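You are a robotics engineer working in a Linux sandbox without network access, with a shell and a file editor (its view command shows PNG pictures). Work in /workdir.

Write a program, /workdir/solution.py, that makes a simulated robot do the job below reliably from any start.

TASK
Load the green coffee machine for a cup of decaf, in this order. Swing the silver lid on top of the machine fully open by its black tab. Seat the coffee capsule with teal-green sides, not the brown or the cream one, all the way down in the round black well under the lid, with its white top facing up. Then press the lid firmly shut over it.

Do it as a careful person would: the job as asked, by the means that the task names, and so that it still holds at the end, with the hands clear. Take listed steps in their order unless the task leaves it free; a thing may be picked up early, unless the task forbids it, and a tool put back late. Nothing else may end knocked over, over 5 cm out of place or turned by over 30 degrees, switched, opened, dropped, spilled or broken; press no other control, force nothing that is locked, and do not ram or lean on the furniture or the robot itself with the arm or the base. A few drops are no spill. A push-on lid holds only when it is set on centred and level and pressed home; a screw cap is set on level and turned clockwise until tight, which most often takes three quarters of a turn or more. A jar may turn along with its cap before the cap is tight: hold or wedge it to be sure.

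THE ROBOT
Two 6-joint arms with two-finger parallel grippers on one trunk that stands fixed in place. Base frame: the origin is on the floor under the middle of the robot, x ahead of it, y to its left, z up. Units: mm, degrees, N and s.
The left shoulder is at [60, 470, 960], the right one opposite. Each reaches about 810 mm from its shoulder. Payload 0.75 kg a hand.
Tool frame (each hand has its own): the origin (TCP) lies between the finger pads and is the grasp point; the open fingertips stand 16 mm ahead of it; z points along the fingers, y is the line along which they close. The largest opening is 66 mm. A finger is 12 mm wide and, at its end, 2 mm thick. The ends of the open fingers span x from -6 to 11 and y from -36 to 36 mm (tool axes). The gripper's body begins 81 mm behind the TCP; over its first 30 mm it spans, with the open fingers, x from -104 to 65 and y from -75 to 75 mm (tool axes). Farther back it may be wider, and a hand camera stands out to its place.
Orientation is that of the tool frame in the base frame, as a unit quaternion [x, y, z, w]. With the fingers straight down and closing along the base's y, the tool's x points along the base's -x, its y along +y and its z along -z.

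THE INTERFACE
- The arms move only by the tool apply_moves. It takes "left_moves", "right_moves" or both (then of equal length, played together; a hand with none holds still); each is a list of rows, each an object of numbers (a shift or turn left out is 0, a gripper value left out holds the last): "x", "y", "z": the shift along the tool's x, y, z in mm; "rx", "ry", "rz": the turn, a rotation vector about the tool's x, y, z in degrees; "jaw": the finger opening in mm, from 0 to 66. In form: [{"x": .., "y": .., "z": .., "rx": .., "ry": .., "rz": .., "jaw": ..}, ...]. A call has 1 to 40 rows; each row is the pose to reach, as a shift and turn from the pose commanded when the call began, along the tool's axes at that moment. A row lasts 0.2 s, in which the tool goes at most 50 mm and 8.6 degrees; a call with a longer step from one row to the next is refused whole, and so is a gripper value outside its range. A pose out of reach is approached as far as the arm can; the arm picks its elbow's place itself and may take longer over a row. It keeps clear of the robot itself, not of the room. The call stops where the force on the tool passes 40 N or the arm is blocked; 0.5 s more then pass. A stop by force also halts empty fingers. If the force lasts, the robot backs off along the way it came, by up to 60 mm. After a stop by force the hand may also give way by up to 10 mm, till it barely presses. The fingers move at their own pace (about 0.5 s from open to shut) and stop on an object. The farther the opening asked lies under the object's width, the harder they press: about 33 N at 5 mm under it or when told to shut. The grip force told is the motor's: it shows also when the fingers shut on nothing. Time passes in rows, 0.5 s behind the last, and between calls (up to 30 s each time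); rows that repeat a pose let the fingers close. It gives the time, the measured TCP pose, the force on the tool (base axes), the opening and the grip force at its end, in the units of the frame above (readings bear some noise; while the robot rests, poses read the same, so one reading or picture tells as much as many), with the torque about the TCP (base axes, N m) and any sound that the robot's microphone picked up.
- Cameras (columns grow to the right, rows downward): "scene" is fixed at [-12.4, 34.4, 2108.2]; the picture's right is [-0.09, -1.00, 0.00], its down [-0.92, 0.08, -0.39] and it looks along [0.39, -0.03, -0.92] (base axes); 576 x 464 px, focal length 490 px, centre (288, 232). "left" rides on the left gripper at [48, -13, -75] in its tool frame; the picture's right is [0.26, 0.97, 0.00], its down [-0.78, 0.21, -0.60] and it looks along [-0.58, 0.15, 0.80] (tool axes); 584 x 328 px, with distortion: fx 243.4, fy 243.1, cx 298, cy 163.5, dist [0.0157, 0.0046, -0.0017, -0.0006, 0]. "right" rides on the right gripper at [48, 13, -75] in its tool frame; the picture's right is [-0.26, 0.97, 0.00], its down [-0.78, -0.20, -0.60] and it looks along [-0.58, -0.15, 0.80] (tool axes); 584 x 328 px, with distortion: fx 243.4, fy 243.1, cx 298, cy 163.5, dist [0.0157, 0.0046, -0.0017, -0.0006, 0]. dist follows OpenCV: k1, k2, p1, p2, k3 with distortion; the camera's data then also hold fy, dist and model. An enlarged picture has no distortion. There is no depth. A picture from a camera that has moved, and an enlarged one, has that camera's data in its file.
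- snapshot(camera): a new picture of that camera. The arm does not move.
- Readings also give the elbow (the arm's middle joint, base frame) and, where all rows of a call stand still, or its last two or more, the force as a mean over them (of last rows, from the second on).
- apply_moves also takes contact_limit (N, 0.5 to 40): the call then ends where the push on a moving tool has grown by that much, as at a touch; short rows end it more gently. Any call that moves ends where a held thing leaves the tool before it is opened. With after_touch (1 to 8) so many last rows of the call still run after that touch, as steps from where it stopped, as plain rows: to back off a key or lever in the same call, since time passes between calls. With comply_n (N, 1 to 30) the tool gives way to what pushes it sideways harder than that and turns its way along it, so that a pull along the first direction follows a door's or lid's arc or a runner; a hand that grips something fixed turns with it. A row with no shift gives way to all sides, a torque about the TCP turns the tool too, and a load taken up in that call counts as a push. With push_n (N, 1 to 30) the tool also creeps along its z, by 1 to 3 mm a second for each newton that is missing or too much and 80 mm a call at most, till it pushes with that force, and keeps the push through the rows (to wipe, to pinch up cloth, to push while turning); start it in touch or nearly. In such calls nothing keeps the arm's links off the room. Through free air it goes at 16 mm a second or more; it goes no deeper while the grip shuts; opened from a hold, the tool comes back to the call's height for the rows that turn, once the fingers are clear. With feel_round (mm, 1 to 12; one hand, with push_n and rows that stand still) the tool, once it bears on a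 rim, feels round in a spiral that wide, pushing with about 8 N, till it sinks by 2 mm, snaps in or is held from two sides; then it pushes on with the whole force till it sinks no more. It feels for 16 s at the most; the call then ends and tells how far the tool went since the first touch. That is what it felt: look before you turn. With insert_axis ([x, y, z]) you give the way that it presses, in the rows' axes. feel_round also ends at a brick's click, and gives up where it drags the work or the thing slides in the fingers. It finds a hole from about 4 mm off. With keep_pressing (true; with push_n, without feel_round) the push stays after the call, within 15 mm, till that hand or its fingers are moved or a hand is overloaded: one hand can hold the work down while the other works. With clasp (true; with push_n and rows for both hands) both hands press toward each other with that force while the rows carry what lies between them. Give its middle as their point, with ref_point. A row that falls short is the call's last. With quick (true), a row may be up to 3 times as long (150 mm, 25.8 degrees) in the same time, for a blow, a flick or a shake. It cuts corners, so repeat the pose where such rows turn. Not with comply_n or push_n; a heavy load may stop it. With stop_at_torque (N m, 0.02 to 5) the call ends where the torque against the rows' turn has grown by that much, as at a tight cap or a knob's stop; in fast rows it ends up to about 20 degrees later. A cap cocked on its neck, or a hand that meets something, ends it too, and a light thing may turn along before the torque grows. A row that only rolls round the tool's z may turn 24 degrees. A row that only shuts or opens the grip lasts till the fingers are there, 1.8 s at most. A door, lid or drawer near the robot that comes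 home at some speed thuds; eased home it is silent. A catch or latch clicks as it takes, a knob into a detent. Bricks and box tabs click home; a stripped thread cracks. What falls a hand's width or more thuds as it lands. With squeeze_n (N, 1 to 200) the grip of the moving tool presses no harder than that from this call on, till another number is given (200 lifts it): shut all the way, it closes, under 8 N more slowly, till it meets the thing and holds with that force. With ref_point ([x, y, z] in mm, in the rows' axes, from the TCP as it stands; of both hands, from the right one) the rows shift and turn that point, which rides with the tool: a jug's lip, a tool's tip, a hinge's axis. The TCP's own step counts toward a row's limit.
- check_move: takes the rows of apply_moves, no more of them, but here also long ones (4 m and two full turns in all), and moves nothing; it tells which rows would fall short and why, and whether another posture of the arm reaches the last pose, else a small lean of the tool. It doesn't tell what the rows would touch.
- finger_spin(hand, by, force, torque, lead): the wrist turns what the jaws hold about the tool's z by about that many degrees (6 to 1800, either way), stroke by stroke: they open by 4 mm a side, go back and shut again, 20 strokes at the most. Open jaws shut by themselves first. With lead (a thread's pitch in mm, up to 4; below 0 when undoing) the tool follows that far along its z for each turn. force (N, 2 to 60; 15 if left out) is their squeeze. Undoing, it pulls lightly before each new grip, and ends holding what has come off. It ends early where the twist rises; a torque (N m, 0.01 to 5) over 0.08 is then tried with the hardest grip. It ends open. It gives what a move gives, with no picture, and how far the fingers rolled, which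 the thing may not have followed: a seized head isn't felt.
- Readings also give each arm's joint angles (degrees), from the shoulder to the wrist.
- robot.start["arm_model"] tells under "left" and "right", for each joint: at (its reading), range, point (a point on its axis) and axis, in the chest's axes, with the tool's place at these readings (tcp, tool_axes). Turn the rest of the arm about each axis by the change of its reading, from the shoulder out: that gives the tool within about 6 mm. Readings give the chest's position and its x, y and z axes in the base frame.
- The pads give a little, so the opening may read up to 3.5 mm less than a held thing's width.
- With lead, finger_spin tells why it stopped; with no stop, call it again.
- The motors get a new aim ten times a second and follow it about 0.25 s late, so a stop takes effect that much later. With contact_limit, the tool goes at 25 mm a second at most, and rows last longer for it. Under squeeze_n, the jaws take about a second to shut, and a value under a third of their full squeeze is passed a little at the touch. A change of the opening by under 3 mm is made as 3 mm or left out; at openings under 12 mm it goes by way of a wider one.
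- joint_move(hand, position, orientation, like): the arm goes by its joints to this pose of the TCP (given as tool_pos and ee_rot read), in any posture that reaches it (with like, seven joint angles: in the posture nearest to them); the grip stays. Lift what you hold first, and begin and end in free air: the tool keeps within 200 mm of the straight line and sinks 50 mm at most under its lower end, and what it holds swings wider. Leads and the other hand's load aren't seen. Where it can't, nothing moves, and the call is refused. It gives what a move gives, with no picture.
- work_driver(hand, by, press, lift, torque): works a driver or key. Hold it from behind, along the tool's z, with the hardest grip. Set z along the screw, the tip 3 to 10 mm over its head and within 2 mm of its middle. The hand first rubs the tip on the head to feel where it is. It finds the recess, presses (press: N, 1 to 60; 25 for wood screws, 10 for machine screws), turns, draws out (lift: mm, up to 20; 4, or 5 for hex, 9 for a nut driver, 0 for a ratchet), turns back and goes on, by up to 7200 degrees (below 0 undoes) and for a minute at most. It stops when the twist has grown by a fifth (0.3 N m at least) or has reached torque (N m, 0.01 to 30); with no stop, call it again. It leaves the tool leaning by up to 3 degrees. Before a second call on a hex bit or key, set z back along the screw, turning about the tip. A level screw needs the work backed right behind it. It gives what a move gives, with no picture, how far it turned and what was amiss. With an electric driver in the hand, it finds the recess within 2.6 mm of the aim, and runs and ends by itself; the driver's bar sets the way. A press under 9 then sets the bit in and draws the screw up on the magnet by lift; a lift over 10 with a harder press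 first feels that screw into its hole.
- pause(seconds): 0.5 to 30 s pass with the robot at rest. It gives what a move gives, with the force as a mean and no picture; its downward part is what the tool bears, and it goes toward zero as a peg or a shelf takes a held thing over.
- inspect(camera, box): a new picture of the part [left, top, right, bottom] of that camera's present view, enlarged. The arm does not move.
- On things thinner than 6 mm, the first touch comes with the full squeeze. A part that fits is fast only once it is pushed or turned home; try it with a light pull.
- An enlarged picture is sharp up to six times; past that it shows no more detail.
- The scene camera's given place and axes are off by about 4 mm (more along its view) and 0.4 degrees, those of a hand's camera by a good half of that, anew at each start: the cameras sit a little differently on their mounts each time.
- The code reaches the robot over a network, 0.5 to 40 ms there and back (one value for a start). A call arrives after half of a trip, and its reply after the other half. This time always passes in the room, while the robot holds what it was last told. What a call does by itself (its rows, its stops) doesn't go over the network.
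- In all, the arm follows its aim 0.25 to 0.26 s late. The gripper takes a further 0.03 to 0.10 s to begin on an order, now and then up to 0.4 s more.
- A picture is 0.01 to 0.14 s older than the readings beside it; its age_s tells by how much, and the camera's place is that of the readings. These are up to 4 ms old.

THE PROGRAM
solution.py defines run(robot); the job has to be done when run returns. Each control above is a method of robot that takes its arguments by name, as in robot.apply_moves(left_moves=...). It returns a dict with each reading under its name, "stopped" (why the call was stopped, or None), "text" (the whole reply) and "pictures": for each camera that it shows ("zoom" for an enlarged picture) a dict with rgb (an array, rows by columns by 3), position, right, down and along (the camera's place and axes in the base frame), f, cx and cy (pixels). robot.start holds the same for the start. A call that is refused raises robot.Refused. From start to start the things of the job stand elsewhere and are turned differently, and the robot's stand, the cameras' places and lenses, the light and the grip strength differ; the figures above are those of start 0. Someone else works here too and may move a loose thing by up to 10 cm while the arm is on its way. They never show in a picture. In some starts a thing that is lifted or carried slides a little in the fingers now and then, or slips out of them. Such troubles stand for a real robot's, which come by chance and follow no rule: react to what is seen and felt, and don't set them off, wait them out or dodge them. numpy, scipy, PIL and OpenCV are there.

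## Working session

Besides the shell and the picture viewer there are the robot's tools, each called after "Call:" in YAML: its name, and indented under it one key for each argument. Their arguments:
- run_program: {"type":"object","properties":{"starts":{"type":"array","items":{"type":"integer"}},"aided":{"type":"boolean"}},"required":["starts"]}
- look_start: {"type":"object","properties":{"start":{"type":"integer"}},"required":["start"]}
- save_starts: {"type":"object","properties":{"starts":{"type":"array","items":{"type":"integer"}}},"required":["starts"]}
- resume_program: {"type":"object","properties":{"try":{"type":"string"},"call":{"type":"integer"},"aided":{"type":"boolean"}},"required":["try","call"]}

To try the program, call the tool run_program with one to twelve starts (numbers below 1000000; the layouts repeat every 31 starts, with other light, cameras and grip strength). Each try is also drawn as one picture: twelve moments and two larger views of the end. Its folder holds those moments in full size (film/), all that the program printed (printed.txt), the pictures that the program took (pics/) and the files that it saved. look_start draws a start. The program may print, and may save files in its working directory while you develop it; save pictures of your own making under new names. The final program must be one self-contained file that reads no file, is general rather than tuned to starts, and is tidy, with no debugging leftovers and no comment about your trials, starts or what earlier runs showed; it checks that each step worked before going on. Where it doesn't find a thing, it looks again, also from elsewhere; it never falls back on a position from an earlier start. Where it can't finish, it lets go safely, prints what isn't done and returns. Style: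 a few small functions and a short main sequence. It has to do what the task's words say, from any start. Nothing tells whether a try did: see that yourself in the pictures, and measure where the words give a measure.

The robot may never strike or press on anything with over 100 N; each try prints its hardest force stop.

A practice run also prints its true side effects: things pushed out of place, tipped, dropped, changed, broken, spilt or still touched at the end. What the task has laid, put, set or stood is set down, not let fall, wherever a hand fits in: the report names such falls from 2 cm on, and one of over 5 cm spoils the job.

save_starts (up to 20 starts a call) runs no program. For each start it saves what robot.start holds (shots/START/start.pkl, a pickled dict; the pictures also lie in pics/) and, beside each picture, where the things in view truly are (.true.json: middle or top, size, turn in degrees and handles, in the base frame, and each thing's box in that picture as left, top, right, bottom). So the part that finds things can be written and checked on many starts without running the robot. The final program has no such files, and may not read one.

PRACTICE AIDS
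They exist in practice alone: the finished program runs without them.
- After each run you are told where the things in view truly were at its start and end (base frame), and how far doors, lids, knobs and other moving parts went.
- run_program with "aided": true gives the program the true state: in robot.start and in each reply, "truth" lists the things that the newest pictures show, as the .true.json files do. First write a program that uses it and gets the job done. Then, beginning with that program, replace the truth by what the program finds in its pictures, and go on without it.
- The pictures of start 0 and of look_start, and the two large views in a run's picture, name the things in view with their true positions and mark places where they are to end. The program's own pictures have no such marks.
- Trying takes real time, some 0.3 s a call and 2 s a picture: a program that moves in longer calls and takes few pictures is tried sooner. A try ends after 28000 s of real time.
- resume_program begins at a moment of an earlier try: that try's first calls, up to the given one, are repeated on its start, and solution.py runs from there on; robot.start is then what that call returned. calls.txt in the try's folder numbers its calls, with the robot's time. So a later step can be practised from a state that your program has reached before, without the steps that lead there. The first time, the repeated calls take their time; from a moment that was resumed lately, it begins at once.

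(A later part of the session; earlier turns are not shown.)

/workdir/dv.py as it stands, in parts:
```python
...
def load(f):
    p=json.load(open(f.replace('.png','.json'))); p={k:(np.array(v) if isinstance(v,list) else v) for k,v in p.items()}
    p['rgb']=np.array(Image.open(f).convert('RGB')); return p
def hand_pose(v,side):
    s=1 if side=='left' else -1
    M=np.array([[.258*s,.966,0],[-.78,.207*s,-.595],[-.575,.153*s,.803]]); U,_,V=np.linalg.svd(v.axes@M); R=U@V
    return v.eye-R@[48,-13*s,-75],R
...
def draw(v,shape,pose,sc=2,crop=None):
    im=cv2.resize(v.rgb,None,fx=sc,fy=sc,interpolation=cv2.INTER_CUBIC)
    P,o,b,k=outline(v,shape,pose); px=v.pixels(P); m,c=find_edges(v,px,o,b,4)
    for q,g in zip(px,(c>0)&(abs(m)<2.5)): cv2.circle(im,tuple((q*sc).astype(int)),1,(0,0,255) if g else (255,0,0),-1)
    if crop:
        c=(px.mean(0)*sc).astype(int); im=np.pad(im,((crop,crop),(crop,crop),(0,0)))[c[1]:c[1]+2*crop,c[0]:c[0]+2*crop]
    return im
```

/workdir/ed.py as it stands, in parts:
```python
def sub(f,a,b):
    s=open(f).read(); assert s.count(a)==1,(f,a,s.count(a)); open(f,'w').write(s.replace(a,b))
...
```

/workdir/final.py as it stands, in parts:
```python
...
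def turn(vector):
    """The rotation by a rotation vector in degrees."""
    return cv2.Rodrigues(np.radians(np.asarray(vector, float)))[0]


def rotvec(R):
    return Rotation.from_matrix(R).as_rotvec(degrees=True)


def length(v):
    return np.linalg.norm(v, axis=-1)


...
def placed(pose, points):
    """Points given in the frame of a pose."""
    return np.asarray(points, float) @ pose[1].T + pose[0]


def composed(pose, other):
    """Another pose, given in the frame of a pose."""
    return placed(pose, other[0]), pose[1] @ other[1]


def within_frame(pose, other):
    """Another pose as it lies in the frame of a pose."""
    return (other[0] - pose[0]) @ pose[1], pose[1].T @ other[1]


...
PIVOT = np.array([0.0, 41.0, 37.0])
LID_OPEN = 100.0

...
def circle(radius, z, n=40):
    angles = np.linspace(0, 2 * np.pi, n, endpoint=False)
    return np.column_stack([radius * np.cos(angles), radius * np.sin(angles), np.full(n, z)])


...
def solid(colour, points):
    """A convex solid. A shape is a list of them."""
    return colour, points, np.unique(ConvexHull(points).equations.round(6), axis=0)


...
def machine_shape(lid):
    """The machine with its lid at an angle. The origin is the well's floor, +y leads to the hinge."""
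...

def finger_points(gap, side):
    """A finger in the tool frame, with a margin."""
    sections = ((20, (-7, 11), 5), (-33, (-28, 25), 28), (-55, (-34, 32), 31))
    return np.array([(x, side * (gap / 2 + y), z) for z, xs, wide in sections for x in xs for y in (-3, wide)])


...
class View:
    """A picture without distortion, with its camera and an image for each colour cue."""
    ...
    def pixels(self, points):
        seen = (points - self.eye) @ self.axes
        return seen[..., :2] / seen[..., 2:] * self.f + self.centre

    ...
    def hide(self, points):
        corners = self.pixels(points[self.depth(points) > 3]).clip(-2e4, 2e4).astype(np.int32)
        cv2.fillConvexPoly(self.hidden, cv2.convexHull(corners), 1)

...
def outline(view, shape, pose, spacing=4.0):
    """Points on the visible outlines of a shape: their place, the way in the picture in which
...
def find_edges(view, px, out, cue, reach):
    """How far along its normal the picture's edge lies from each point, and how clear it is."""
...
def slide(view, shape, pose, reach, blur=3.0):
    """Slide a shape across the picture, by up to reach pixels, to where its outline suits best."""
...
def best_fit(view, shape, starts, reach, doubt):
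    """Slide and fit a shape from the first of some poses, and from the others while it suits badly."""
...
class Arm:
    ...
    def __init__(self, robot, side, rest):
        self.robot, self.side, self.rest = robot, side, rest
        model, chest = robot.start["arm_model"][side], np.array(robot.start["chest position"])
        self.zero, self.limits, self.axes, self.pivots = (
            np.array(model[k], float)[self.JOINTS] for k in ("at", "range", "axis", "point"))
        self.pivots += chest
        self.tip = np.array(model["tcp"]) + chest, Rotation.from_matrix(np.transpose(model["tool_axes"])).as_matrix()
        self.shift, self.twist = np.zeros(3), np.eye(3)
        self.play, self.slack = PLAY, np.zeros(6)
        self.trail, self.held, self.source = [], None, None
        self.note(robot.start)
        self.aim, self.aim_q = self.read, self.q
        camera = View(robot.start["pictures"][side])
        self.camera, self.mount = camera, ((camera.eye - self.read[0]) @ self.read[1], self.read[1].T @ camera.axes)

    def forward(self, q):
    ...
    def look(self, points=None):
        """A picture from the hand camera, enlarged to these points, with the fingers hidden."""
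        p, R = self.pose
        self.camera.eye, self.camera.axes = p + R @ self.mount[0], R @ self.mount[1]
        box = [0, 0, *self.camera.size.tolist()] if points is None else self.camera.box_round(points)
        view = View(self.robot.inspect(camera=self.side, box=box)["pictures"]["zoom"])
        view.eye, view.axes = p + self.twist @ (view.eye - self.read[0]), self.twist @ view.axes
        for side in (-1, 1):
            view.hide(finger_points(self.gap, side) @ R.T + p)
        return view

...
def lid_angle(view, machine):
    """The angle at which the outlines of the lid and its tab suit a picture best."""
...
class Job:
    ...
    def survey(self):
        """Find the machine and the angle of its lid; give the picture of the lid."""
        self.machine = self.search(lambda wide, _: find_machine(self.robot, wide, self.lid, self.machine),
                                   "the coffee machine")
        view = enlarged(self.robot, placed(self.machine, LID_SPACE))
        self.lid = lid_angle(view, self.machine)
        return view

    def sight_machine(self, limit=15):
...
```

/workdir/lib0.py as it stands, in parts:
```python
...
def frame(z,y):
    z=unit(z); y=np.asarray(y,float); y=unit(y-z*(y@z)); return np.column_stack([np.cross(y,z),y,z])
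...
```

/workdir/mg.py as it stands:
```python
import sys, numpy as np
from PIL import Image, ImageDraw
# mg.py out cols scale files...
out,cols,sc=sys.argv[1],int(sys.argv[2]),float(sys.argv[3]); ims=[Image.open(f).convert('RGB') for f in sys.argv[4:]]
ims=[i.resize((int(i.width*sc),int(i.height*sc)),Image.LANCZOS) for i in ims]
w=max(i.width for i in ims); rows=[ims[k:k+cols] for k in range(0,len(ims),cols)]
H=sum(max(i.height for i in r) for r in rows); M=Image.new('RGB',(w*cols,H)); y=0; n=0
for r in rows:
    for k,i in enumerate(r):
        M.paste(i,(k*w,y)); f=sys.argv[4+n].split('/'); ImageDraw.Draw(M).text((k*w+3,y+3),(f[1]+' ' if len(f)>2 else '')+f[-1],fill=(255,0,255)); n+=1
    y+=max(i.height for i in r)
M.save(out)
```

Call:
resume_program:
  try: "028_start1212"
  call: 23
  aided: true

```text
start 1212: the program ran to its end; ended at 26 s after 19 calls; force stops 0; side effects: none; picture: runs/029_start1212/film.png
truly, at the start (base frame, mm): coffee machine lid middle [440.0, 51.0, 1173.0], turned to -0.0 degrees (shut 0.0, open 100.0); decaf coffee capsule middle [340.0, -372.0, 948.0], turned 64.0 degrees; coffee machine capsule well top [440.0, 55.0, 1136.0], turned 0.0 degrees; coffee machine plug middle [340.0, 323.0, 1026.0], turned 0.0 degrees; coffee machine cord middle [356.0, 277.0, 951.0]; coffee machine small cup key middle [410.0, 170.0, 1138.0], slid to -0.0 (shut 0.0, open 2.0); coffee machine large cup key middle [470.0, 170.0, 1138.0], slid to -0.0 (shut 0.0, open 2.0); coffee machine middle [497.0, 105.0, 1052.0], turned 0.0 degrees; stirring spoon middle [480.0, -160.0, 940.0], turned -165.0 degrees; coffee machine tank middle [568.0, 170.0, 1034.0], turned 0.0 degrees; milk frother plug middle [680.0, 323.0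, 1026.0], turned 0.0 degrees
truly, at the end (base frame, mm): coffee machine lid middle [440.0, 51.0, 1173.0], turned to -0.0 degrees (shut 0.0, open 100.0); decaf coffee capsule middle [340.0, -372.0, 948.0], turned 64.0 degrees; coffee machine capsule well top [440.0, 55.0, 1136.0], turned 0.0 degrees; coffee machine small cup key middle [410.0, 170.0, 1138.0], slid to -0.0 (shut 0.0, open 2.0); coffee machine large cup key middle [470.0, 170.0, 1138.0], slid to -0.0 (shut 0.0, open 2.0); coffee machine middle [497.0, 105.0, 1052.0], turned 0.0 degrees; coffee machine tank middle [568.0, 170.0, 1034.0], turned 0.0 degrees; mild coffee capsule middle [555.0, -62.0, 948.0], turned 180.0 degrees; strong coffee capsule middle [600.0, -50.0, 948.0], turned 180.0 degrees; stirring spoon middle [480.0, -160.0, 940.0], turned -165.0 degrees; wrapped shortbread middle [570.0, -180.0, 943.0], turned -150.0 degrees; milk jug middle [710.0, -60.0, 986.0], turned -30.0 degrees; coffee machine plug middle [340.0, 323.0, 1026.0], turned 0.0 degrees; coffee machine cord middle [356.0, 277.0, 951.0]; frother jug middle [784.0, 170.0, 1033.0], turned 0.0 degrees; milk frother plug middle [680.0, 323.0, 1026.0], turned 0.0 degrees
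truly, parts that move: coffee machine lid turns from 0 (shut) to 100 (open) degrees: -0 at the start, -0 to -0 on the way, -0 at the end; coffee machine small cup key slides from 0 (shut) to 2 (open) mm: -0 at the start, -0 to -0 on the way, -0 at the end; coffee machine large cup key slides from 0 (shut) to 2 (open) mm: -0 at the start, -0 to -0 on the way, -0 at the end
[404.9, 13.5, 1177.3] [0.528, 0.567, 0.437, 0.456] [72.0, 25.6, 0.0, 62.0, -77.2, 73.8, -2.8]
[410.7, 13.0, 1171.8] [-5.6, 13.1, -2.8] [[440.0, 55.0, 1136.0]]
[416.2, 14.1, 1169.7] [-6.1, 12.9, -3.0] [[440.0, 55.0, 1136.0]]
[421.7, 13.5, 1167.8] [-9.3, 19.0, -6.0] [[440.0, 55.0, 1136.0]]
[426.8, 13.6, 1166.9] [-7.9, 17.6, -5.5] [[440.0, 55.0, 1136.0]]
[434.0, 14.5, 1164.6] [-9.9, 18.7, -6.2] [[440.0, 55.0, 1136.0]]
[439.5, 13.4, 1164.1] [-9.5, 19.3, -5.7] [[440.0, 55.0, 1136.0]]
```

```bash
cd /workdir && python3 mg.py v/a.png 3 1 $(ls runs/029_start1212/pics/*_left.png | tail -6); ls runs/029_start1212/pics/
```

```text
027_scene.json
027_scene.png
028_left.json
028_left.png
030_left.json
030_left.png
031_scene.json
031_scene.png
033_left.json
033_left.png
034_scene.json
034_scene.png
036_left.json
036_left.png
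037_scene.json
037_scene.png
039_left.json
039_left.png
040_scene.json
040_scene.png
042_left.json
042_left.png
043_scene.json
043_scene.png
045_left.json
045_left.png
046_scene.json
046_scene.png
```

View /workdir/v/a.png

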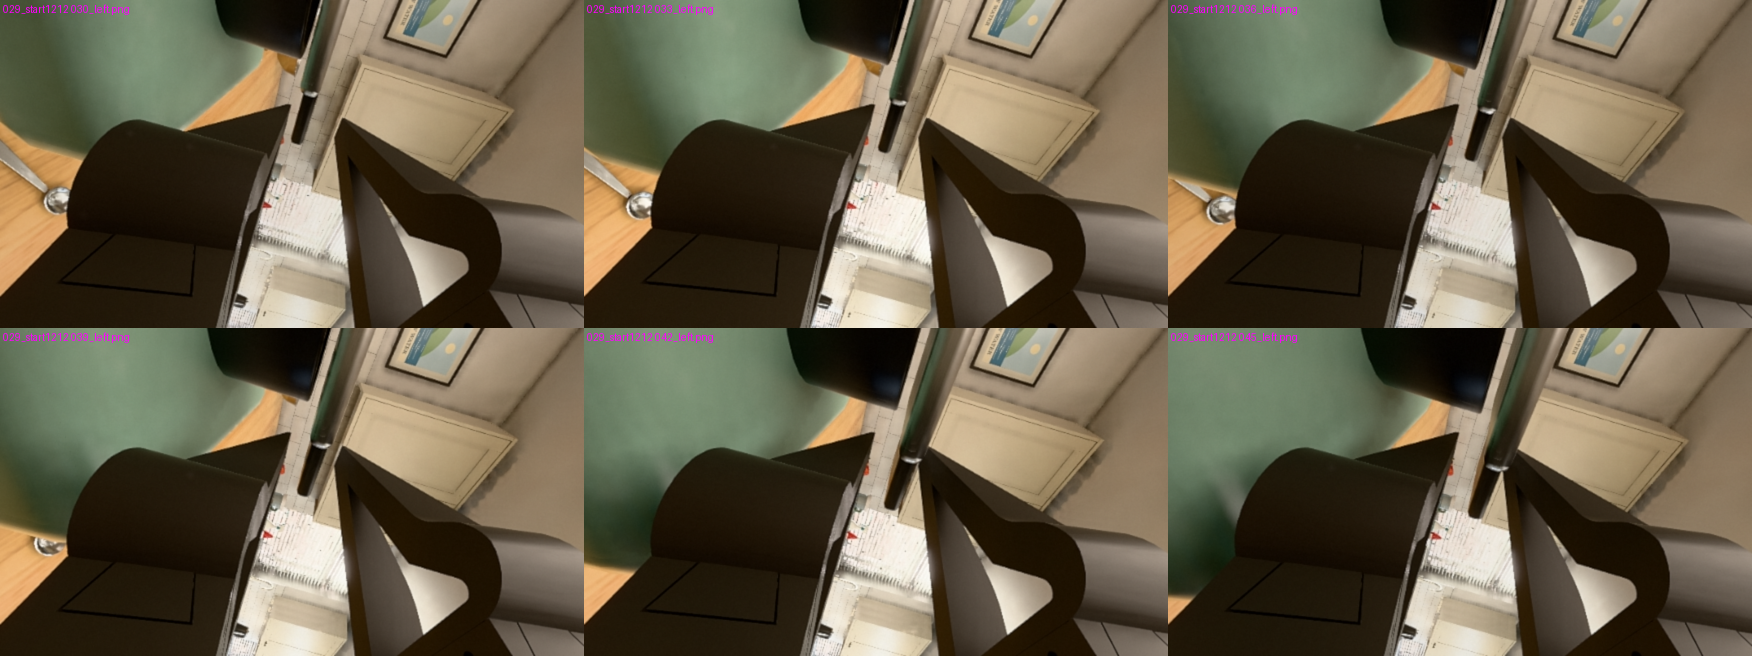

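```bash
cd /workdir && cat > t31.py <<'E'
from dv import *
run='runs/029_start1212'; ims=[]
m=(np.array([440,55,1136.]),np.eye(3))
for n in (28,33,39,45):
    P=load(f'{run}/pics/{n:03d}_left.png')
    K=np.array([[P['f'],0,P['cx']-.5],[0,P['fy'],P['cy']-.5],[0,0,1]]); P['rgb']=cv2.undistort(P['rgb'],K,np.array(P['dist'],float))
    v=View(P); p,R=hand_pose(v,'left')
    sh,tw=np.array([-12.5+.4,-4.7-2.5,3.7-.5]),turn([2.9,-3.3,-1.2])
    v.eye,v.axes=p+sh+tw@(v.eye-p),tw@v.axes; p,R=p+sh,tw@R
    for s in (-1,1): v.hide(finger_points(22,s)@R.T+p)
    shape=machine_shape(0)
    f,share=fit(v,shape,slide(v,shape,m,20)[0],(15,15,15,3,3,3))
    print(n,share,'tcp in machine',(p-f[0])@f[1],'tip',(p+16*R[:,2]-f[0])@f[1],rotvec(f[1]),f[0]-m[0])
    im=draw(v,shape,f,3)
    for s in (-1,1):
        for x in (-6,6):
            u=v.pixels(p+R@[x,11*s,16]); cv2.circle(im,tuple((u*3).astype(int)),3,(255,0,255),-1)
    ims.append(im[0:650,600:1200])
Image.fromarray(np.hstack(ims[:3])).save('v/a.png')
E
python3 t31.py
```

```text
28 0.9029126213592233 tcp in machine [-44.1 -49.7  45.9] tip [-28.3 -49.7  43.4] [ 0.1 -0.8 -0.2] [-2.   0.2 -0. ]
33 1.0 tcp in machine [-34.4 -50.2  37.2] tip [-18.5 -50.3  35. ] [-0.7  0.3  0.5] [-1.7  1.  -0. ]
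39 1.0 tcp in machine [-22.7 -50.8  34.1] tip [ -6.9 -50.9  31.9] [-0.8  0.2  0.3] [-2.7  0.8 -0.1]
45 0.9807692307692307 tcp in machine [-11.2 -50.5  31.8] tip [  4.6 -50.6  29.4] [-0.6 -0.2  0.6] [-1.4  0.4 -0. ]
```

View /workdir/v/a.png

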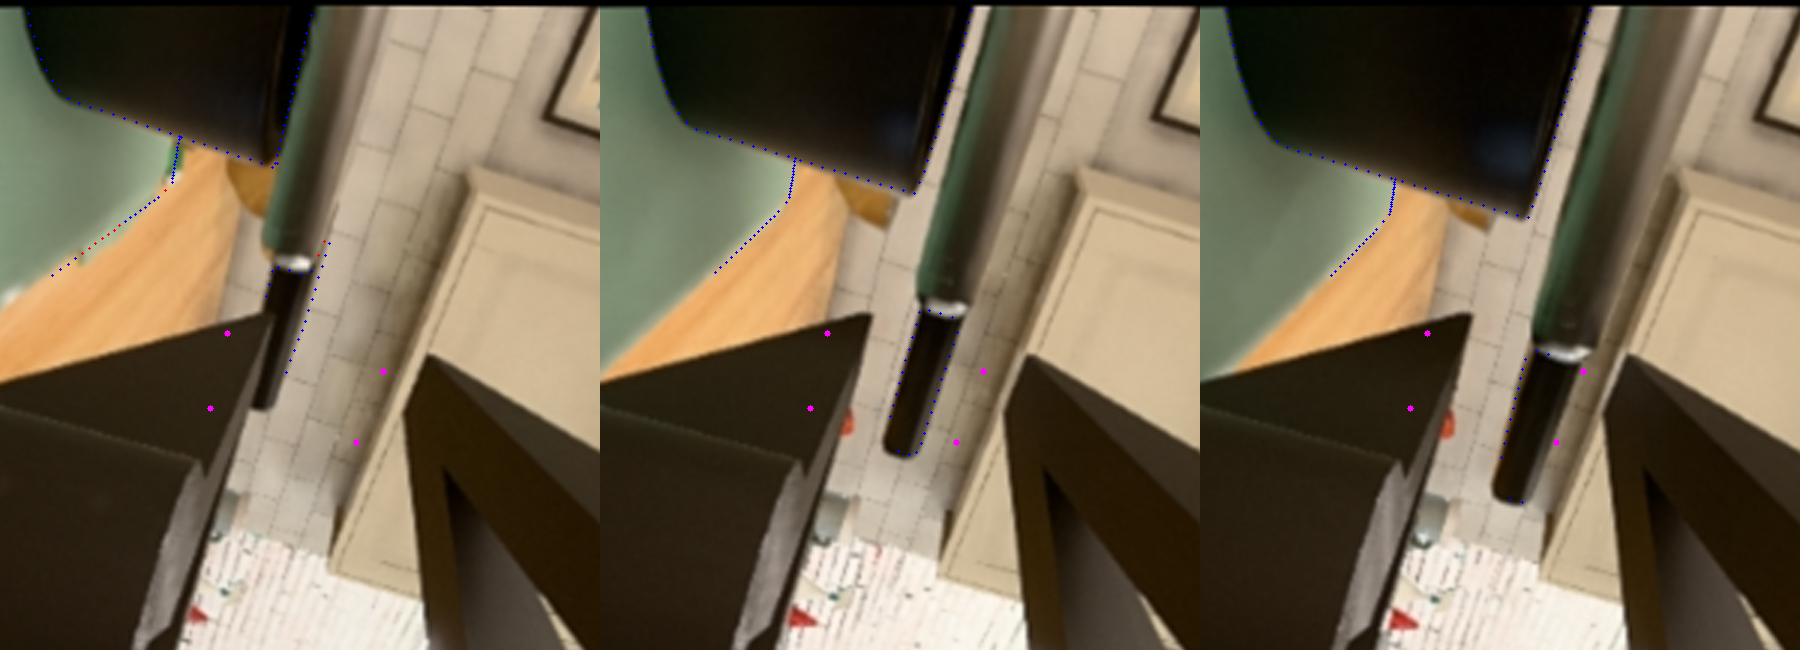

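```bash
cd /workdir && ls shots | wc -l; ls shots/500 shots/500/pics; python3 mg.py v/a.png 5 0.62 $(for s in 500 501 502 503 504 505 506 507 508 509; do ls shots/$s/pics/*_left.png; done) $(for s in 500 501 502 503 504 505 506 507 508 509; do ls shots/$s/pics/*_right.png; done)
```

```text
71
shots/500:
pics
start.pkl

shots/500/pics:
000_left.json
000_left.png
000_left.true.json
000_right.json
000_right.png
000_right.true.json
000_scene.json
000_scene.png
000_scene.true.json
```

View /workdir/v/a.png

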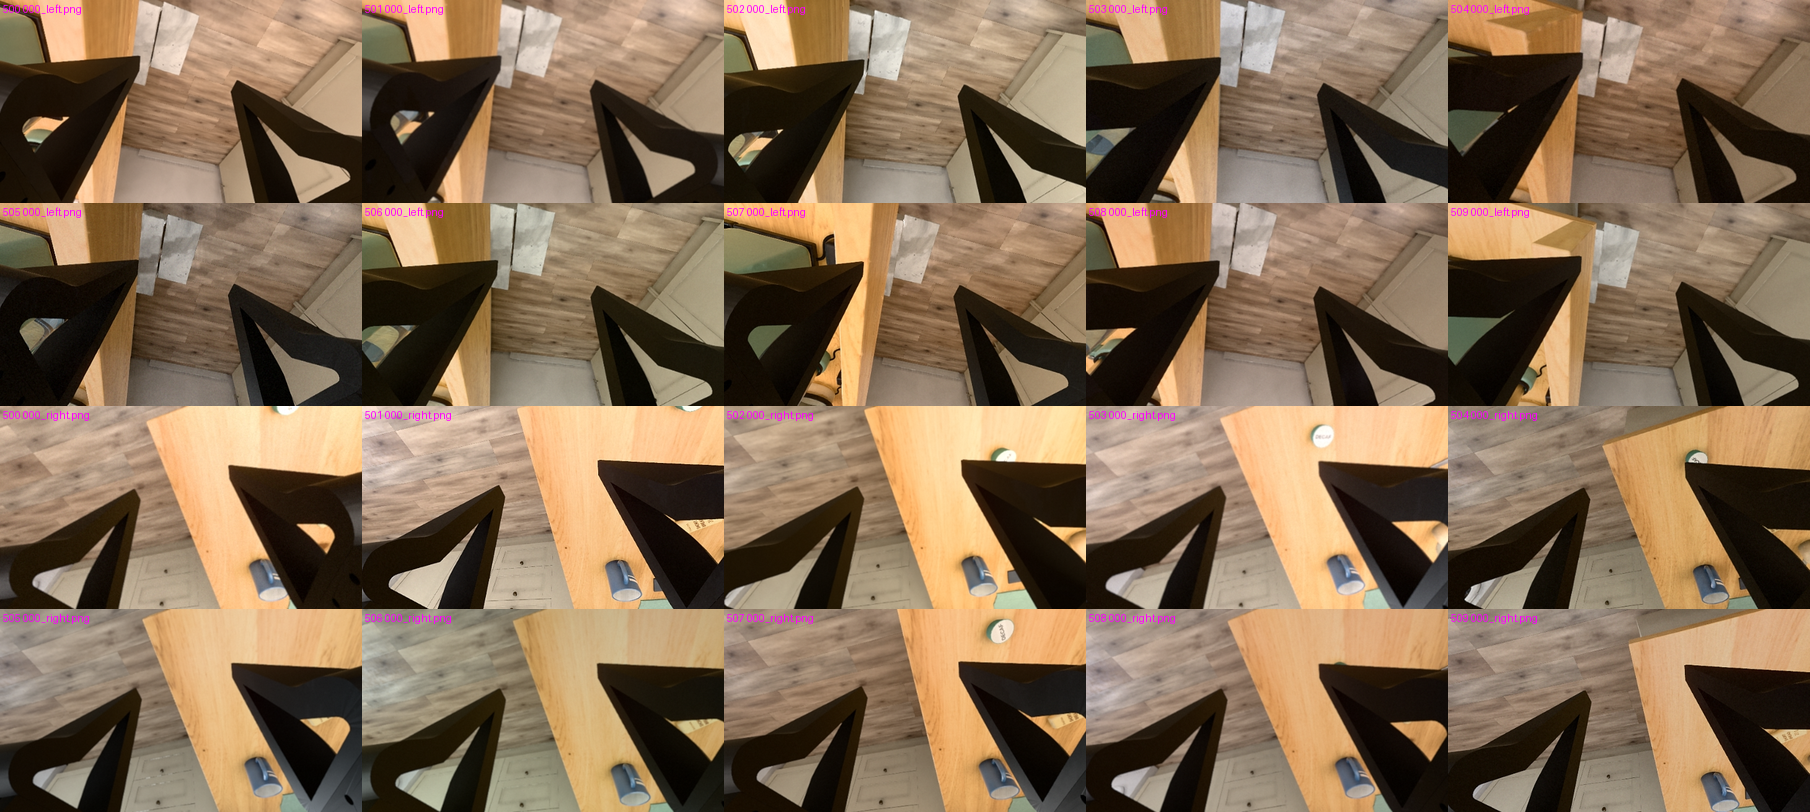

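```bash
cd /workdir && cat > t32.py <<'E'
from dv import *
from scipy.optimize import least_squares
D=[]
for f in sorted(glob.glob('shots/*/start.pkl')):
    st=pickle.load(open(f,'rb'))
    for side in ('left','right'):
        v=View(st['pictures'][side]); pose=np.array(st[side+'_tool_pos']),Rotation.from_quat(st[side+'_ee_rot']).as_matrix()
        D.append((f.split('/')[1],side,v,pose,st[side+'_finger_gap']))
def shape(a,gap):
    zt,xt,t0,xb,t1=a
    return [solid('black',np.array([(x*w,s*(gap/2+y),z) for z,w,t in ((zt,xt,t0),(-15,xb,t1)) for x in (-1,1) for y in (0,t)])) for s in (-1,1)]
if __name__=='__main__':
    a=[16,6,2,15,15]
    ims=[]
    for n,side,v,pose,gap in D[:6]:
        S=shape(a,gap); f,sh=best_fit(v,S,[pose],25,(5,5,5,.3,.3,.3)); print(n,side,gap,sh,(f[0]-pose[0])@pose[1])
        ims.append(draw(v,S,f,2)[100:520,150:1050])
    Image.fromarray(np.vstack([np.hstack(ims[i:i+2]) for i in (0,2)])).save('v/a.png')
E
python3 t32.py
```

```text
0 left 66.0 0.37640449438202245 [ 4.1  1.2 -8.3]
0 right 66.0 0.35135135135135137 [ 5.9  2.1 -8.6]
1 left 66.0 0.34705882352941175 [ 2.5 -3.1 -5.7]
1 right 66.0 0.4067796610169492 [ 2.8  0.5 -9.3]
10 left 66.0 0.40350877192982454 [ 1.4 -0.5 -8.3]
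10 right 66.0 0.4176470588235294 [ 1.6 -0.6 -7. ]
```

View /workdir/v/a.png

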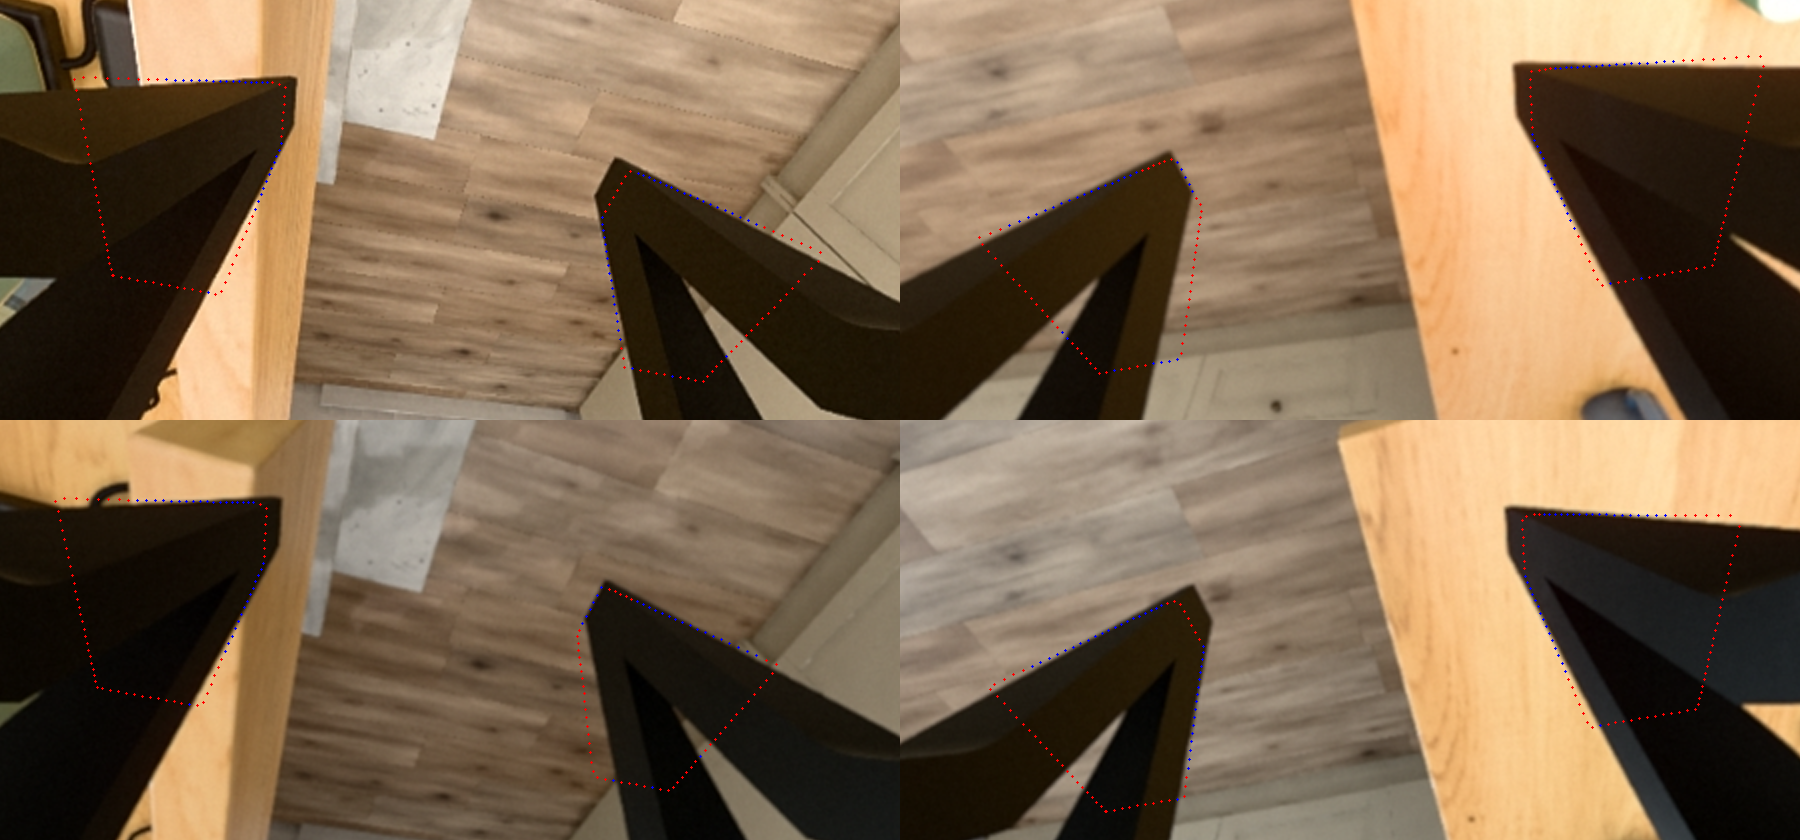

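```bash
cd /workdir && cat > t33.py <<'E'
from t32 import *
def shape(a,gap):
    zt,xt,t0,xb,t1,xb2,x0,y0=a
    return [solid('black',np.array([(x,s*(gap/2+y0+y),z) for z,xs,t in ((zt,(x0-xt,x0+xt),t0),(-33,(-xb2,xb),t1)) for x in xs for y in (0,t)])) for s in (-1,1)]
for n,side,v,pose,gap in D:
    for s in (-1,1): v.hide(placed(pose,finger_points(gap,s)[4:]))
def corners(a,gap,pose): return np.vstack([placed(pose,s[1]) for s in shape(a,gap)])
a=np.array([16,5,2,22,24,22,0,0.]); prior=a.copy()
F=[d[3] for d in D]
for it,reach in enumerate((12,8,6,4,4,3,3)):
    H=np.diag(1/np.array([3,2,1,9,9,9,2,2.])**2); g=H@(prior-a); offs=[]; shs=[]
    for k,(n,side,v,pose,gap) in enumerate(D):
        S=shape(a,gap)
        f,sh=best_fit(v,S,[pose],25,(3,3,3,.3,.3,.3)); offs.append(np.r_[(f[0]-pose[0])@pose[1],rotvec(pose[1].T@f[1])]); shs.append(sh)
        P,o,c,own=outline(v,S,f); px=v.pixels(P); m,cl=find_edges(v,px,o,c,reach)
        def dist(a,d):
            ff=(f[0]+d[:3],turn(d[3:])@f[1]); r=np.zeros(len(px))
            for j,s in enumerate(shape(a,gap)):
                q=v.pixels(placed(ff,s[1])); i=own==j
                r[i]=((q@o[i].T).max(0)-(px[i]*o[i]).sum(1))
            return r
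        r0=dist(a,np.zeros(6)); Ja=np.array([(dist(a+.01*e,np.zeros(6))-r0)*100 for e in np.eye(8)]).T; Jd=np.array([(dist(a,.01*e)-r0)*100 for e in np.eye(6)]).T
        w=cl/4/(1+(3*m/reach)**2); Fd=np.diag(1/np.array([2.3]*3+[.25]*3)**2); back=np.r_[pose[0]-f[0],rotvec(pose[1]@f[1].T)]
        Add=Jd.T*w@Jd+Fd; Aad=Ja.T*w@Jd; bd=Jd.T@(w*m)+Fd@back
        H+=Ja.T*w@Ja-Aad@np.linalg.solve(Add,Aad.T); g+=Ja.T@(w*m)-Aad@np.linalg.solve(Add,bd)
    offs=np.array(offs); print(a.round(2).tolist(),'share',np.percentile(shs,[0,10,50]).round(2).tolist(),'mean',offs.mean(0).round(2).tolist(),'sd',offs.std(0).round(2).tolist(),flush=True)
    a=a+np.linalg.solve(H,g)
ims=[]
for k in np.argsort(shs)[:4]:
    n,side,v,pose,gap=D[k]; S=shape(a,gap); f,sh=best_fit(v,S,[pose],25,(3,3,3,.3,.3,.3)); print(n,side,sh,(f[0]-pose[0])@pose[1]); ims.append(draw(v,S,f,2)[100:520,150:1050])
Image.fromarray(np.vstack([np.hstack(ims[i:i+2]) for i in (0,2)])).save('v/a.png')
print(np.abs(offs).max(0))
E
time python3 t33.py
```

```text
[16.0, 5.0, 2.0, 22.0, 24.0, 22.0, 0.0, 0.0] share [0.3, 0.34, 0.41] mean [3.65, 0.23, -6.46, 0.0, 0.08, -0.0] sd [1.64, 1.43, 1.46, 0.02, 0.03, 0.03]
[11.07, 9.85, 0.43, 20.76, 28.11, 10.91, -0.01, -1.47] share [0.41, 0.46, 0.55] mean [1.53, 0.23, -5.93, -0.01, 0.09, 0.01] sd [0.91, 3.62, 2.79, 0.08, 0.04, 0.18]
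[9.81, 5.11, 2.69, 21.23, 22.01, 13.08, 5.11, -0.0] share [0.65, 0.71, 0.75] mean [-0.5, 0.24, -1.31, -0.01, 0.07, 0.01] sd [1.67, 1.33, 1.21, 0.02, 0.06, 0.06]
[11.35, 9.03, 1.76, 21.01, 22.59, 8.49, 0.42, -0.96] share [0.56, 0.62, 0.67] mean [1.09, 0.19, -4.22, -0.01, 0.12, 0.01] sd [1.39, 2.65, 1.25, 0.1, 0.06, 0.16]
[11.47, 7.85, 2.32, 21.19, 19.01, 9.4, 1.55, 0.56] share [0.71, 0.75, 0.78] mean [0.09, 0.23, -2.05, -0.01, 0.16, 0.01] sd [1.65, 1.63, 1.5, 0.05, 0.06, 0.07]
[9.11, 10.24, 2.15, 20.7, 19.82, 6.98, 0.21, 0.03] share [0.61, 0.66, 0.69] mean [-0.32, 0.21, -0.73, -0.0, 0.11, 0.01] sd [1.41, 2.35, 1.29, 0.12, 0.06, 0.2]
[11.67, 8.43, 3.27, 21.15, 15.76, 9.69, 0.74, 1.3] share [0.7, 0.73, 0.75] mean [-0.29, 0.23, -0.9, -0.01, 0.12, 0.01] sd [1.6, 1.6, 1.41, 0.05, 0.05, 0.08]
508 left 0.6831683168316832 [-2.  -2.3 -1.5]
11 left 0.6666666666666666 [ 0.2 -3.3 -1. ]
502 right 0.6846846846846847 [ 0.3  3.3 -2. ]
515 left 0.7333333333333333 [ 1.6 -4.5  0.4]
[4.4 3.9 4.8 0.1 0.3 0.2]
real	0m23.606s
user	0m21.814s
sys	0m1.283s
```

View /workdir/v/a.png

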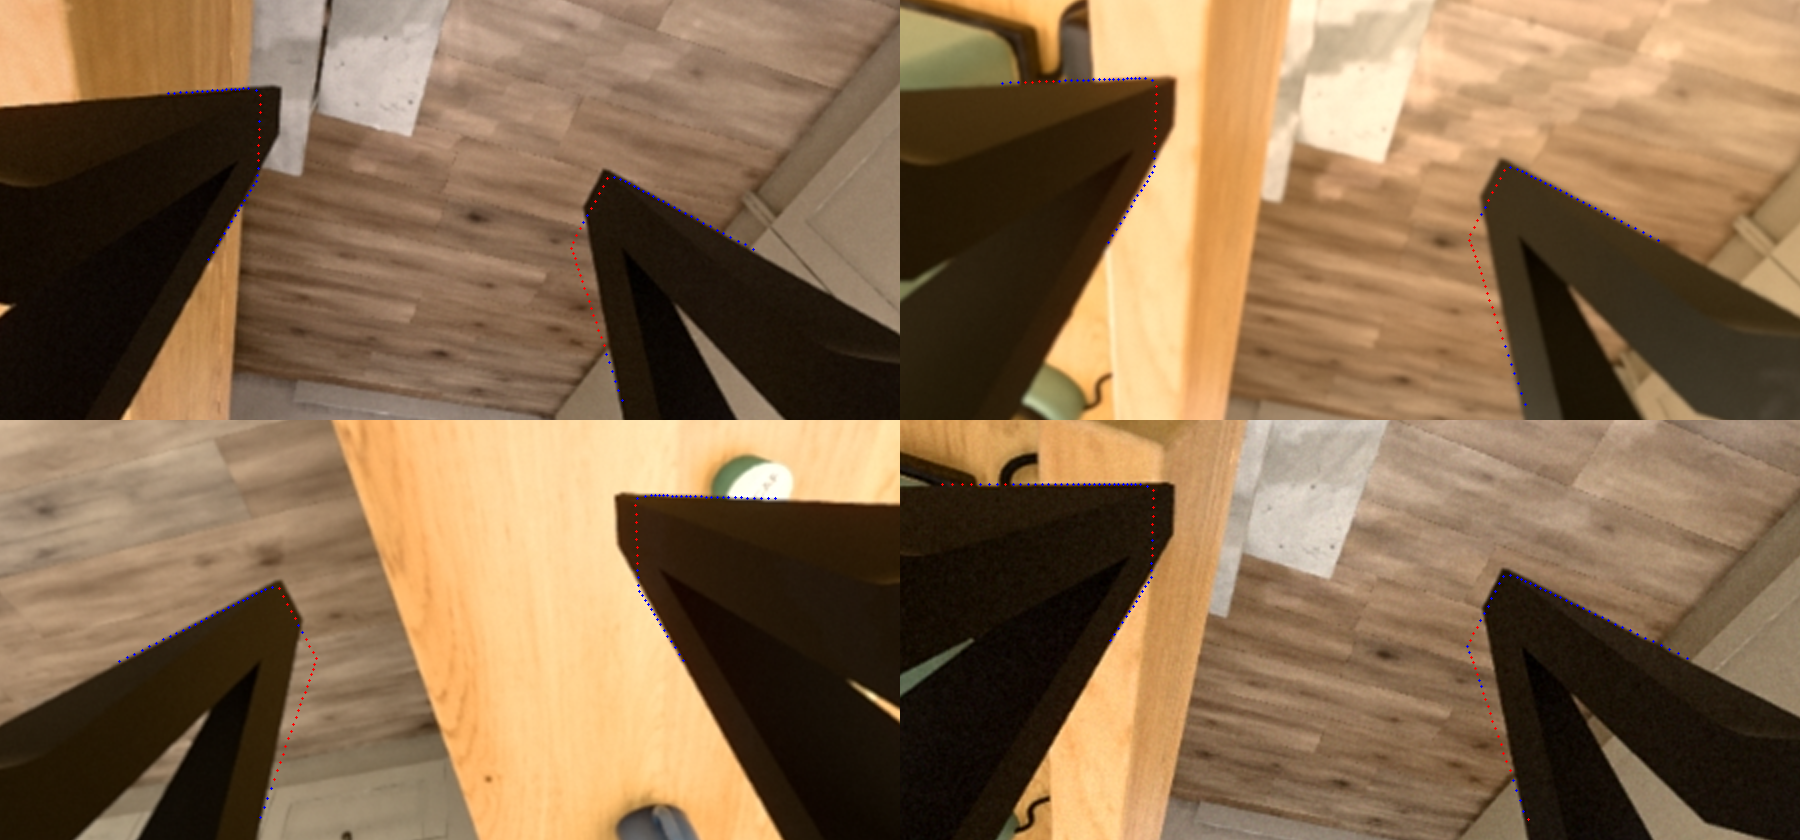

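Call:
save_starts:
  starts: [1212,1219]

```text
shots/1212: start.pkl, pics/000_scene.true.json, pics/000_right.true.json, pics/000_left.true.json
shots/1219: start.pkl, pics/000_scene.true.json, pics/000_right.true.json, pics/000_left.true.json
```

```bash
cd /workdir && cat > t34.py <<'E'
from dv import *
M=[]
for f in sorted(glob.glob('shots/*/start.pkl')):
    st=pickle.load(open(f,'rb')); side='left'
    v=View(st['pictures'][side]); p,R=np.array(st[side+'_tool_pos']),Rotation.from_quat(st[side+'_ee_rot']).as_matrix()
    M.append(np.r_[(v.eye-p)@R,rotvec(R.T@v.axes),v.f,v.centre])
    if '121' in f or '/0/' in f: print(f,M[-1])
M=np.array(M); print(M.mean(0),M.std(0),M.min(0),M.max(0),sep='\n')
E
python3 t34.py
```

```text
shots/0/start.pkl [ 47.3 -12.5 -75.1 -31.2 -24.   72.3 243.4 243.1 298.  163.5]
shots/1212/start.pkl [ 47.4 -13.1 -75.4 -31.1 -24.1  72.5 243.4 243.1 298.  163.5]
shots/1219/start.pkl [ 47.9 -12.8 -75.4 -31.1 -24.   72.6 243.4 243.1 298.  163.5]
[ 47.6 -12.6 -75.4 -31.2 -24.   72.4 243.4 243.1 298.  163.5]
[0.4 0.4 0.1 0.1 0.1 0.1 0.  0.  0.  0. ]
[ 46.9 -13.3 -75.6 -31.3 -24.1  72.3 243.4 243.1 298.  163.5]
[ 48.5 -11.7 -75.  -31.  -23.8  72.6 243.4 243.1 298.  163.5]
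```

```bash
cd /workdir && cat > t35.py <<'E'
from t32 import *
from scipy.sparse import lil_matrix
E=[]
for n,side,v,pose,gap in D:
    g=cv2.GaussianBlur(v.rgb.astype(np.float32).mean(2),(0,0),.8)
    cs=[c[:,0]+.5 for c in cv2.findContours((g<58).astype(np.uint8),cv2.RETR_EXTERNAL,cv2.CHAIN_APPROX_NONE)[0] if len(c)>300]
    if not cs: continue
    c=np.vstack(cs); pts=[c[length(c-v.pixels(placed(pose,(0,s*33,16))))<62][::2] for s in (-1,1)]
    if all(45<len(p)<85 for p in pts): E.append((n,side,v,pose,pts))
print(len(E),'of',len(D))
def wedge(a,s):
    zt,xt,t0,xb,t1,xb2,x0,y0=a
    return np.array([(x,s*(33+y0+y),z) for z,xs,t in ((zt,(x0-xt,x0+xt),t0),(-33,(-xb2,xb),t1)) for x in xs for y in (0,t)])
prior=np.array([16,5,2,22,24,22,0,0.])
def res(x):
    a=x[:8]; r=[(a-prior)/np.array([1,2,1,9,9,9,1,1.])]
    for k,(n,side,v,pose,pts) in enumerate(E):
        d=x[8+6*k:14+6*k]; f=composed(pose,(d[:3],turn(d[3:]))); r.append(d/np.array([2.3]*3+[.25]*3))
        for s,p in zip((-1,1),pts):
            eq=ConvexHull(v.pixels(placed(f,wedge(a,s)))).equations; e=(p@eq[:,:2].T+eq[:,2]).max(1)+.5
            r.append(np.sign(e)*np.sqrt(2*(np.sqrt(1+e*e)-1))/2)
    return np.concatenate(r)
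x=np.r_[prior,np.zeros(6*len(E))]; S=lil_matrix((len(res(x)),len(x))); S[:,:8]=1; i=8
for k,e in enumerate(E): m=6+sum(map(len,e[4])); S[i:i+m,8+6*k:14+6*k]=1; i+=m
o=least_squares(res,x,jac_sparsity=S,max_nfev=40,x_scale='jac'); a=o.x[:8]; d=o.x[8:].reshape(-1,6)
print(a.round(2).tolist(),np.sqrt(np.mean(o.fun**2)),'mean',d.mean(0).round(2).tolist(),'sd',d.std(0).round(2).tolist(),'max',abs(d).max(0))
for e,dd in zip(E,d):
    if e[0].startswith('121'): print(e[0],e[1],dd)
ims=[]
for k in (0,1,5,8):
    n,side,v,pose,pts=E[k]; ims.append(draw(v,[solid('black',wedge(a,s)) for s in (-1,1)],composed(pose,(d[k,:3],turn(d[k,3:]))),2)[100:520,150:1050])
Image.fromarray(np.vstack([np.hstack(ims[i:i+2]) for i in (0,2)])).save('v/a.png')
E
time python3 t35.py
```

```text
136 of 146
[14.14, 4.57, -2.25, 19.29, 16.51, 13.76, 3.81, 2.04] 0.41507579172493647 mean [0.15, 0.35, 0.04, -0.03, 0.0, 0.06] sd [1.98, 1.52, 2.15, 0.11, 0.04, 0.15] max [5.3 4.8 5.8 0.3 0.2 0.7]
1212 left [-0.2  4.8  2.4 -0.1  0.  -0. ]
1212 right [-1.2  0.4 -1.4  0.  -0.   0. ]
1219 left [ 1.7 -3.6 -2.  -0.1  0.   0.3]
1219 right [ 2.2  1.  -0.8  0.1  0.   0. ]
real	0m12.787s
user	0m15.299s
sys	0m0.727s
```

View /workdir/v/a.png

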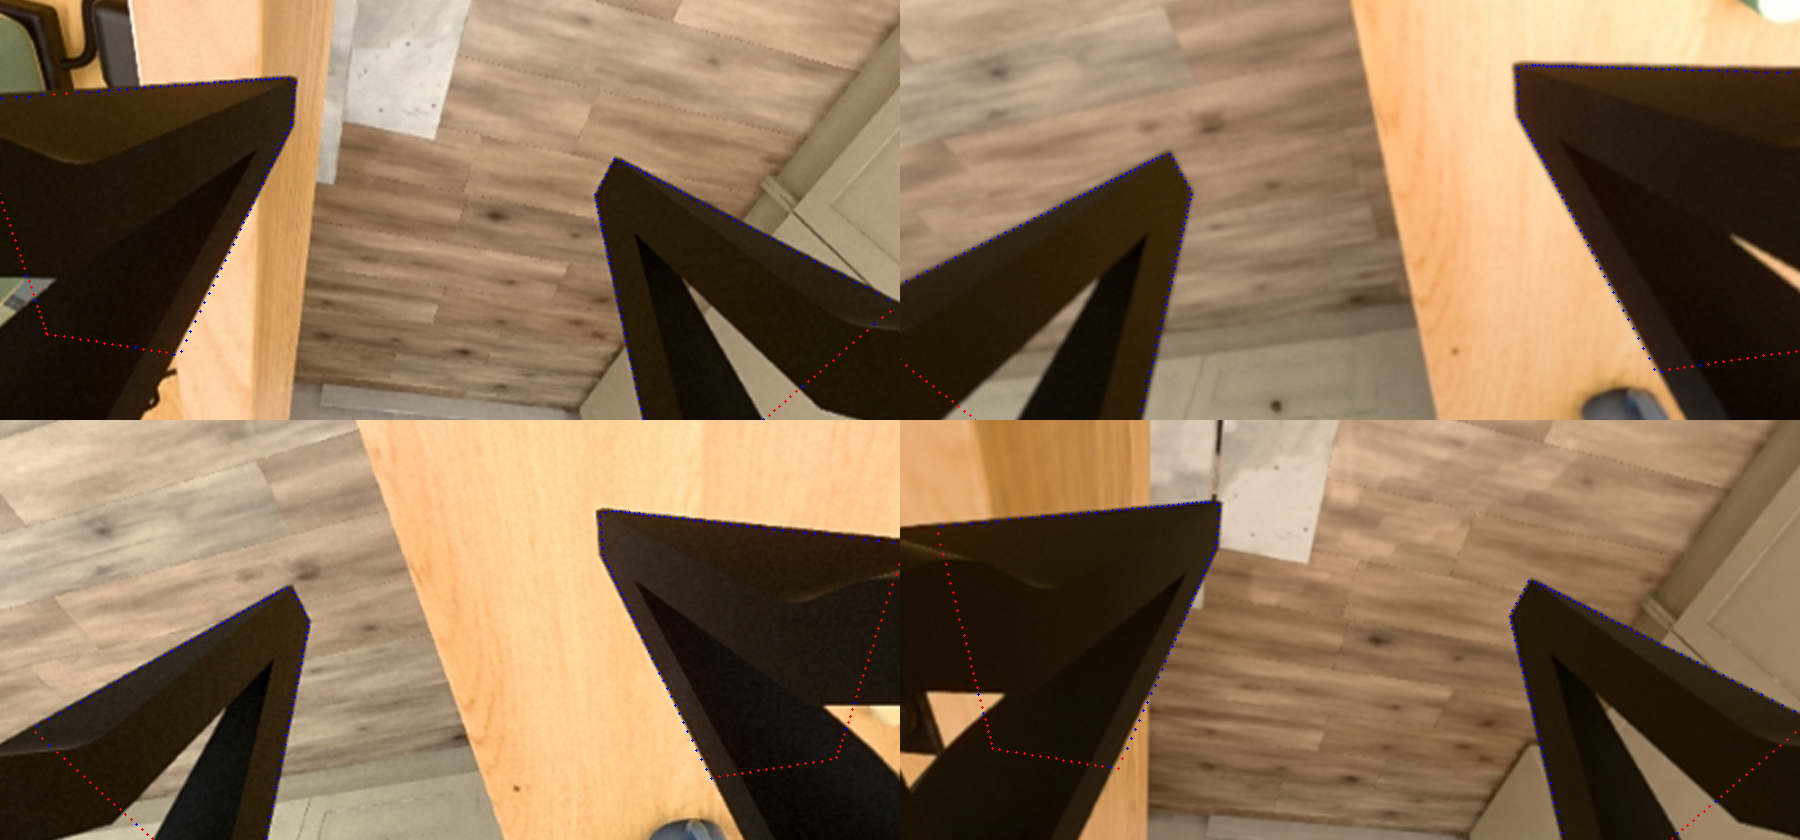

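```bash
cd /workdir && cat ed.py && cat > p1.py <<'E'
from ed import *
sub(A,'''def finger_points(gap, side):''','''def finger_shape(gap):
    """The wedges that the fingers end in, in the tool frame."""
    sections = ((14, (-0.8, 8.4), (0, 2)), (-33, (-13.8, 19.3), (2, 18.5)))
    wedge = np.array([(x, gap / 2 + y, z) for z, xs, ys in sections for x in xs for y in ys])
    return [solid("black", wedge * (1, side, 1)) for side in (-1, 1)]


def finger_points(gap, side):''')
sub(C,'''        self.camera, self.mount = camera, ((camera.eye - self.read[0]) @ self.read[1], self.read[1].T @ camera.axes)
''','''        self.camera, self.mount = camera, within_frame(self.read, (camera.eye, camera.axes))
        self.mount_error = self.find_mount_error(camera)

    def find_mount_error(self, view):
        """How far the hand camera sits from its given place, by where it shows the fingertips."""
        for side in (-1, 1):
            view.hide(placed(self.read, finger_points(self.gap, side)[4:]))
        seen, share = best_fit(view, finger_shape(self.gap), [self.read], 30, (3, 3, 3, 0.3, 0.3, 0.3))
        return within_frame(seen, self.read)[0] if share > 0.7 else np.zeros(3)
''')
sub(C,'''        view.eye, view.axes = p + self.twist @ (view.eye - self.read[0]), self.twist @ view.axes
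''','''        view.eye = p + self.twist @ (view.eye - self.read[0]) + R @ self.mount_error
        view.axes = self.twist @ view.axes
''')
sub(T,'''        self.lid = lid_angle(view, self.machine)
        return view
''','''        angle = lid_angle(view, self.machine)
        self.lid = angle if angle > LID_CATCH else 0.0
        return view
''')
sub(A,"LID_OPEN = 100.0","LID_CATCH, LID_OPEN = 6.0, 100.0")
E
python3 p1.py && cat > t36.py <<'E'
from dv import *
class R: pass
_bf=best_fit; S=[]
def best_fit(*a):
    r=_bf(*a); S.append(r[1]); return r
import dv; dv.best_fit=best_fit
E=[]
import time; t=time.time()
for f in sorted(glob.glob('shots/*/start.pkl')):
    r=R(); r.start=pickle.load(open(f,'rb'))
    for side in ('left','right'):
        a=Arm(r,side,None); E.append(a.mount_error)
        if '121' in f or S[-1]<.9: print(f,side,a.mount_error,S[-1])
E=np.array(E); print(np.percentile(S,[0,5,50]).round(2).tolist(),E.mean(0),E.std(0),abs(E).max(0),(time.time()-t)/len(E))
E
python3 t36.py
```

```text
def sub(f,a,b):
    s=open(f).read(); assert s.count(a)==1,(f,a,s.count(a)); open(f,'w').write(s.replace(a,b))
def swap(f,start,end,new):
    s=open(f).read(); i=s.index(start); j=s.index(end,i); open(f,'w').write(s[:i]+new+s[j:])
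A,B,C,D,T=[f'/workdir/src/{n}.py' for n in('a_geom','b_vision','c_arm','d_find','e_task')]
shots/1212/start.pkl left [ 0.3 -4.8 -2.9] 0.9739130434782609
shots/1212/start.pkl right [ 1.4 -0.2  0.2] 1.0
shots/1219/start.pkl left [-1.7  3.6  1.3] 1.0
shots/1219/start.pkl right [-2.  -0.8 -0.5] 1.0
[0.96, 0.98, 1.0] [ 0.1 -0.2 -1.4] [1.9 1.5 2. ] [4.9 4.8 5.8] 0.024458189533181386
```

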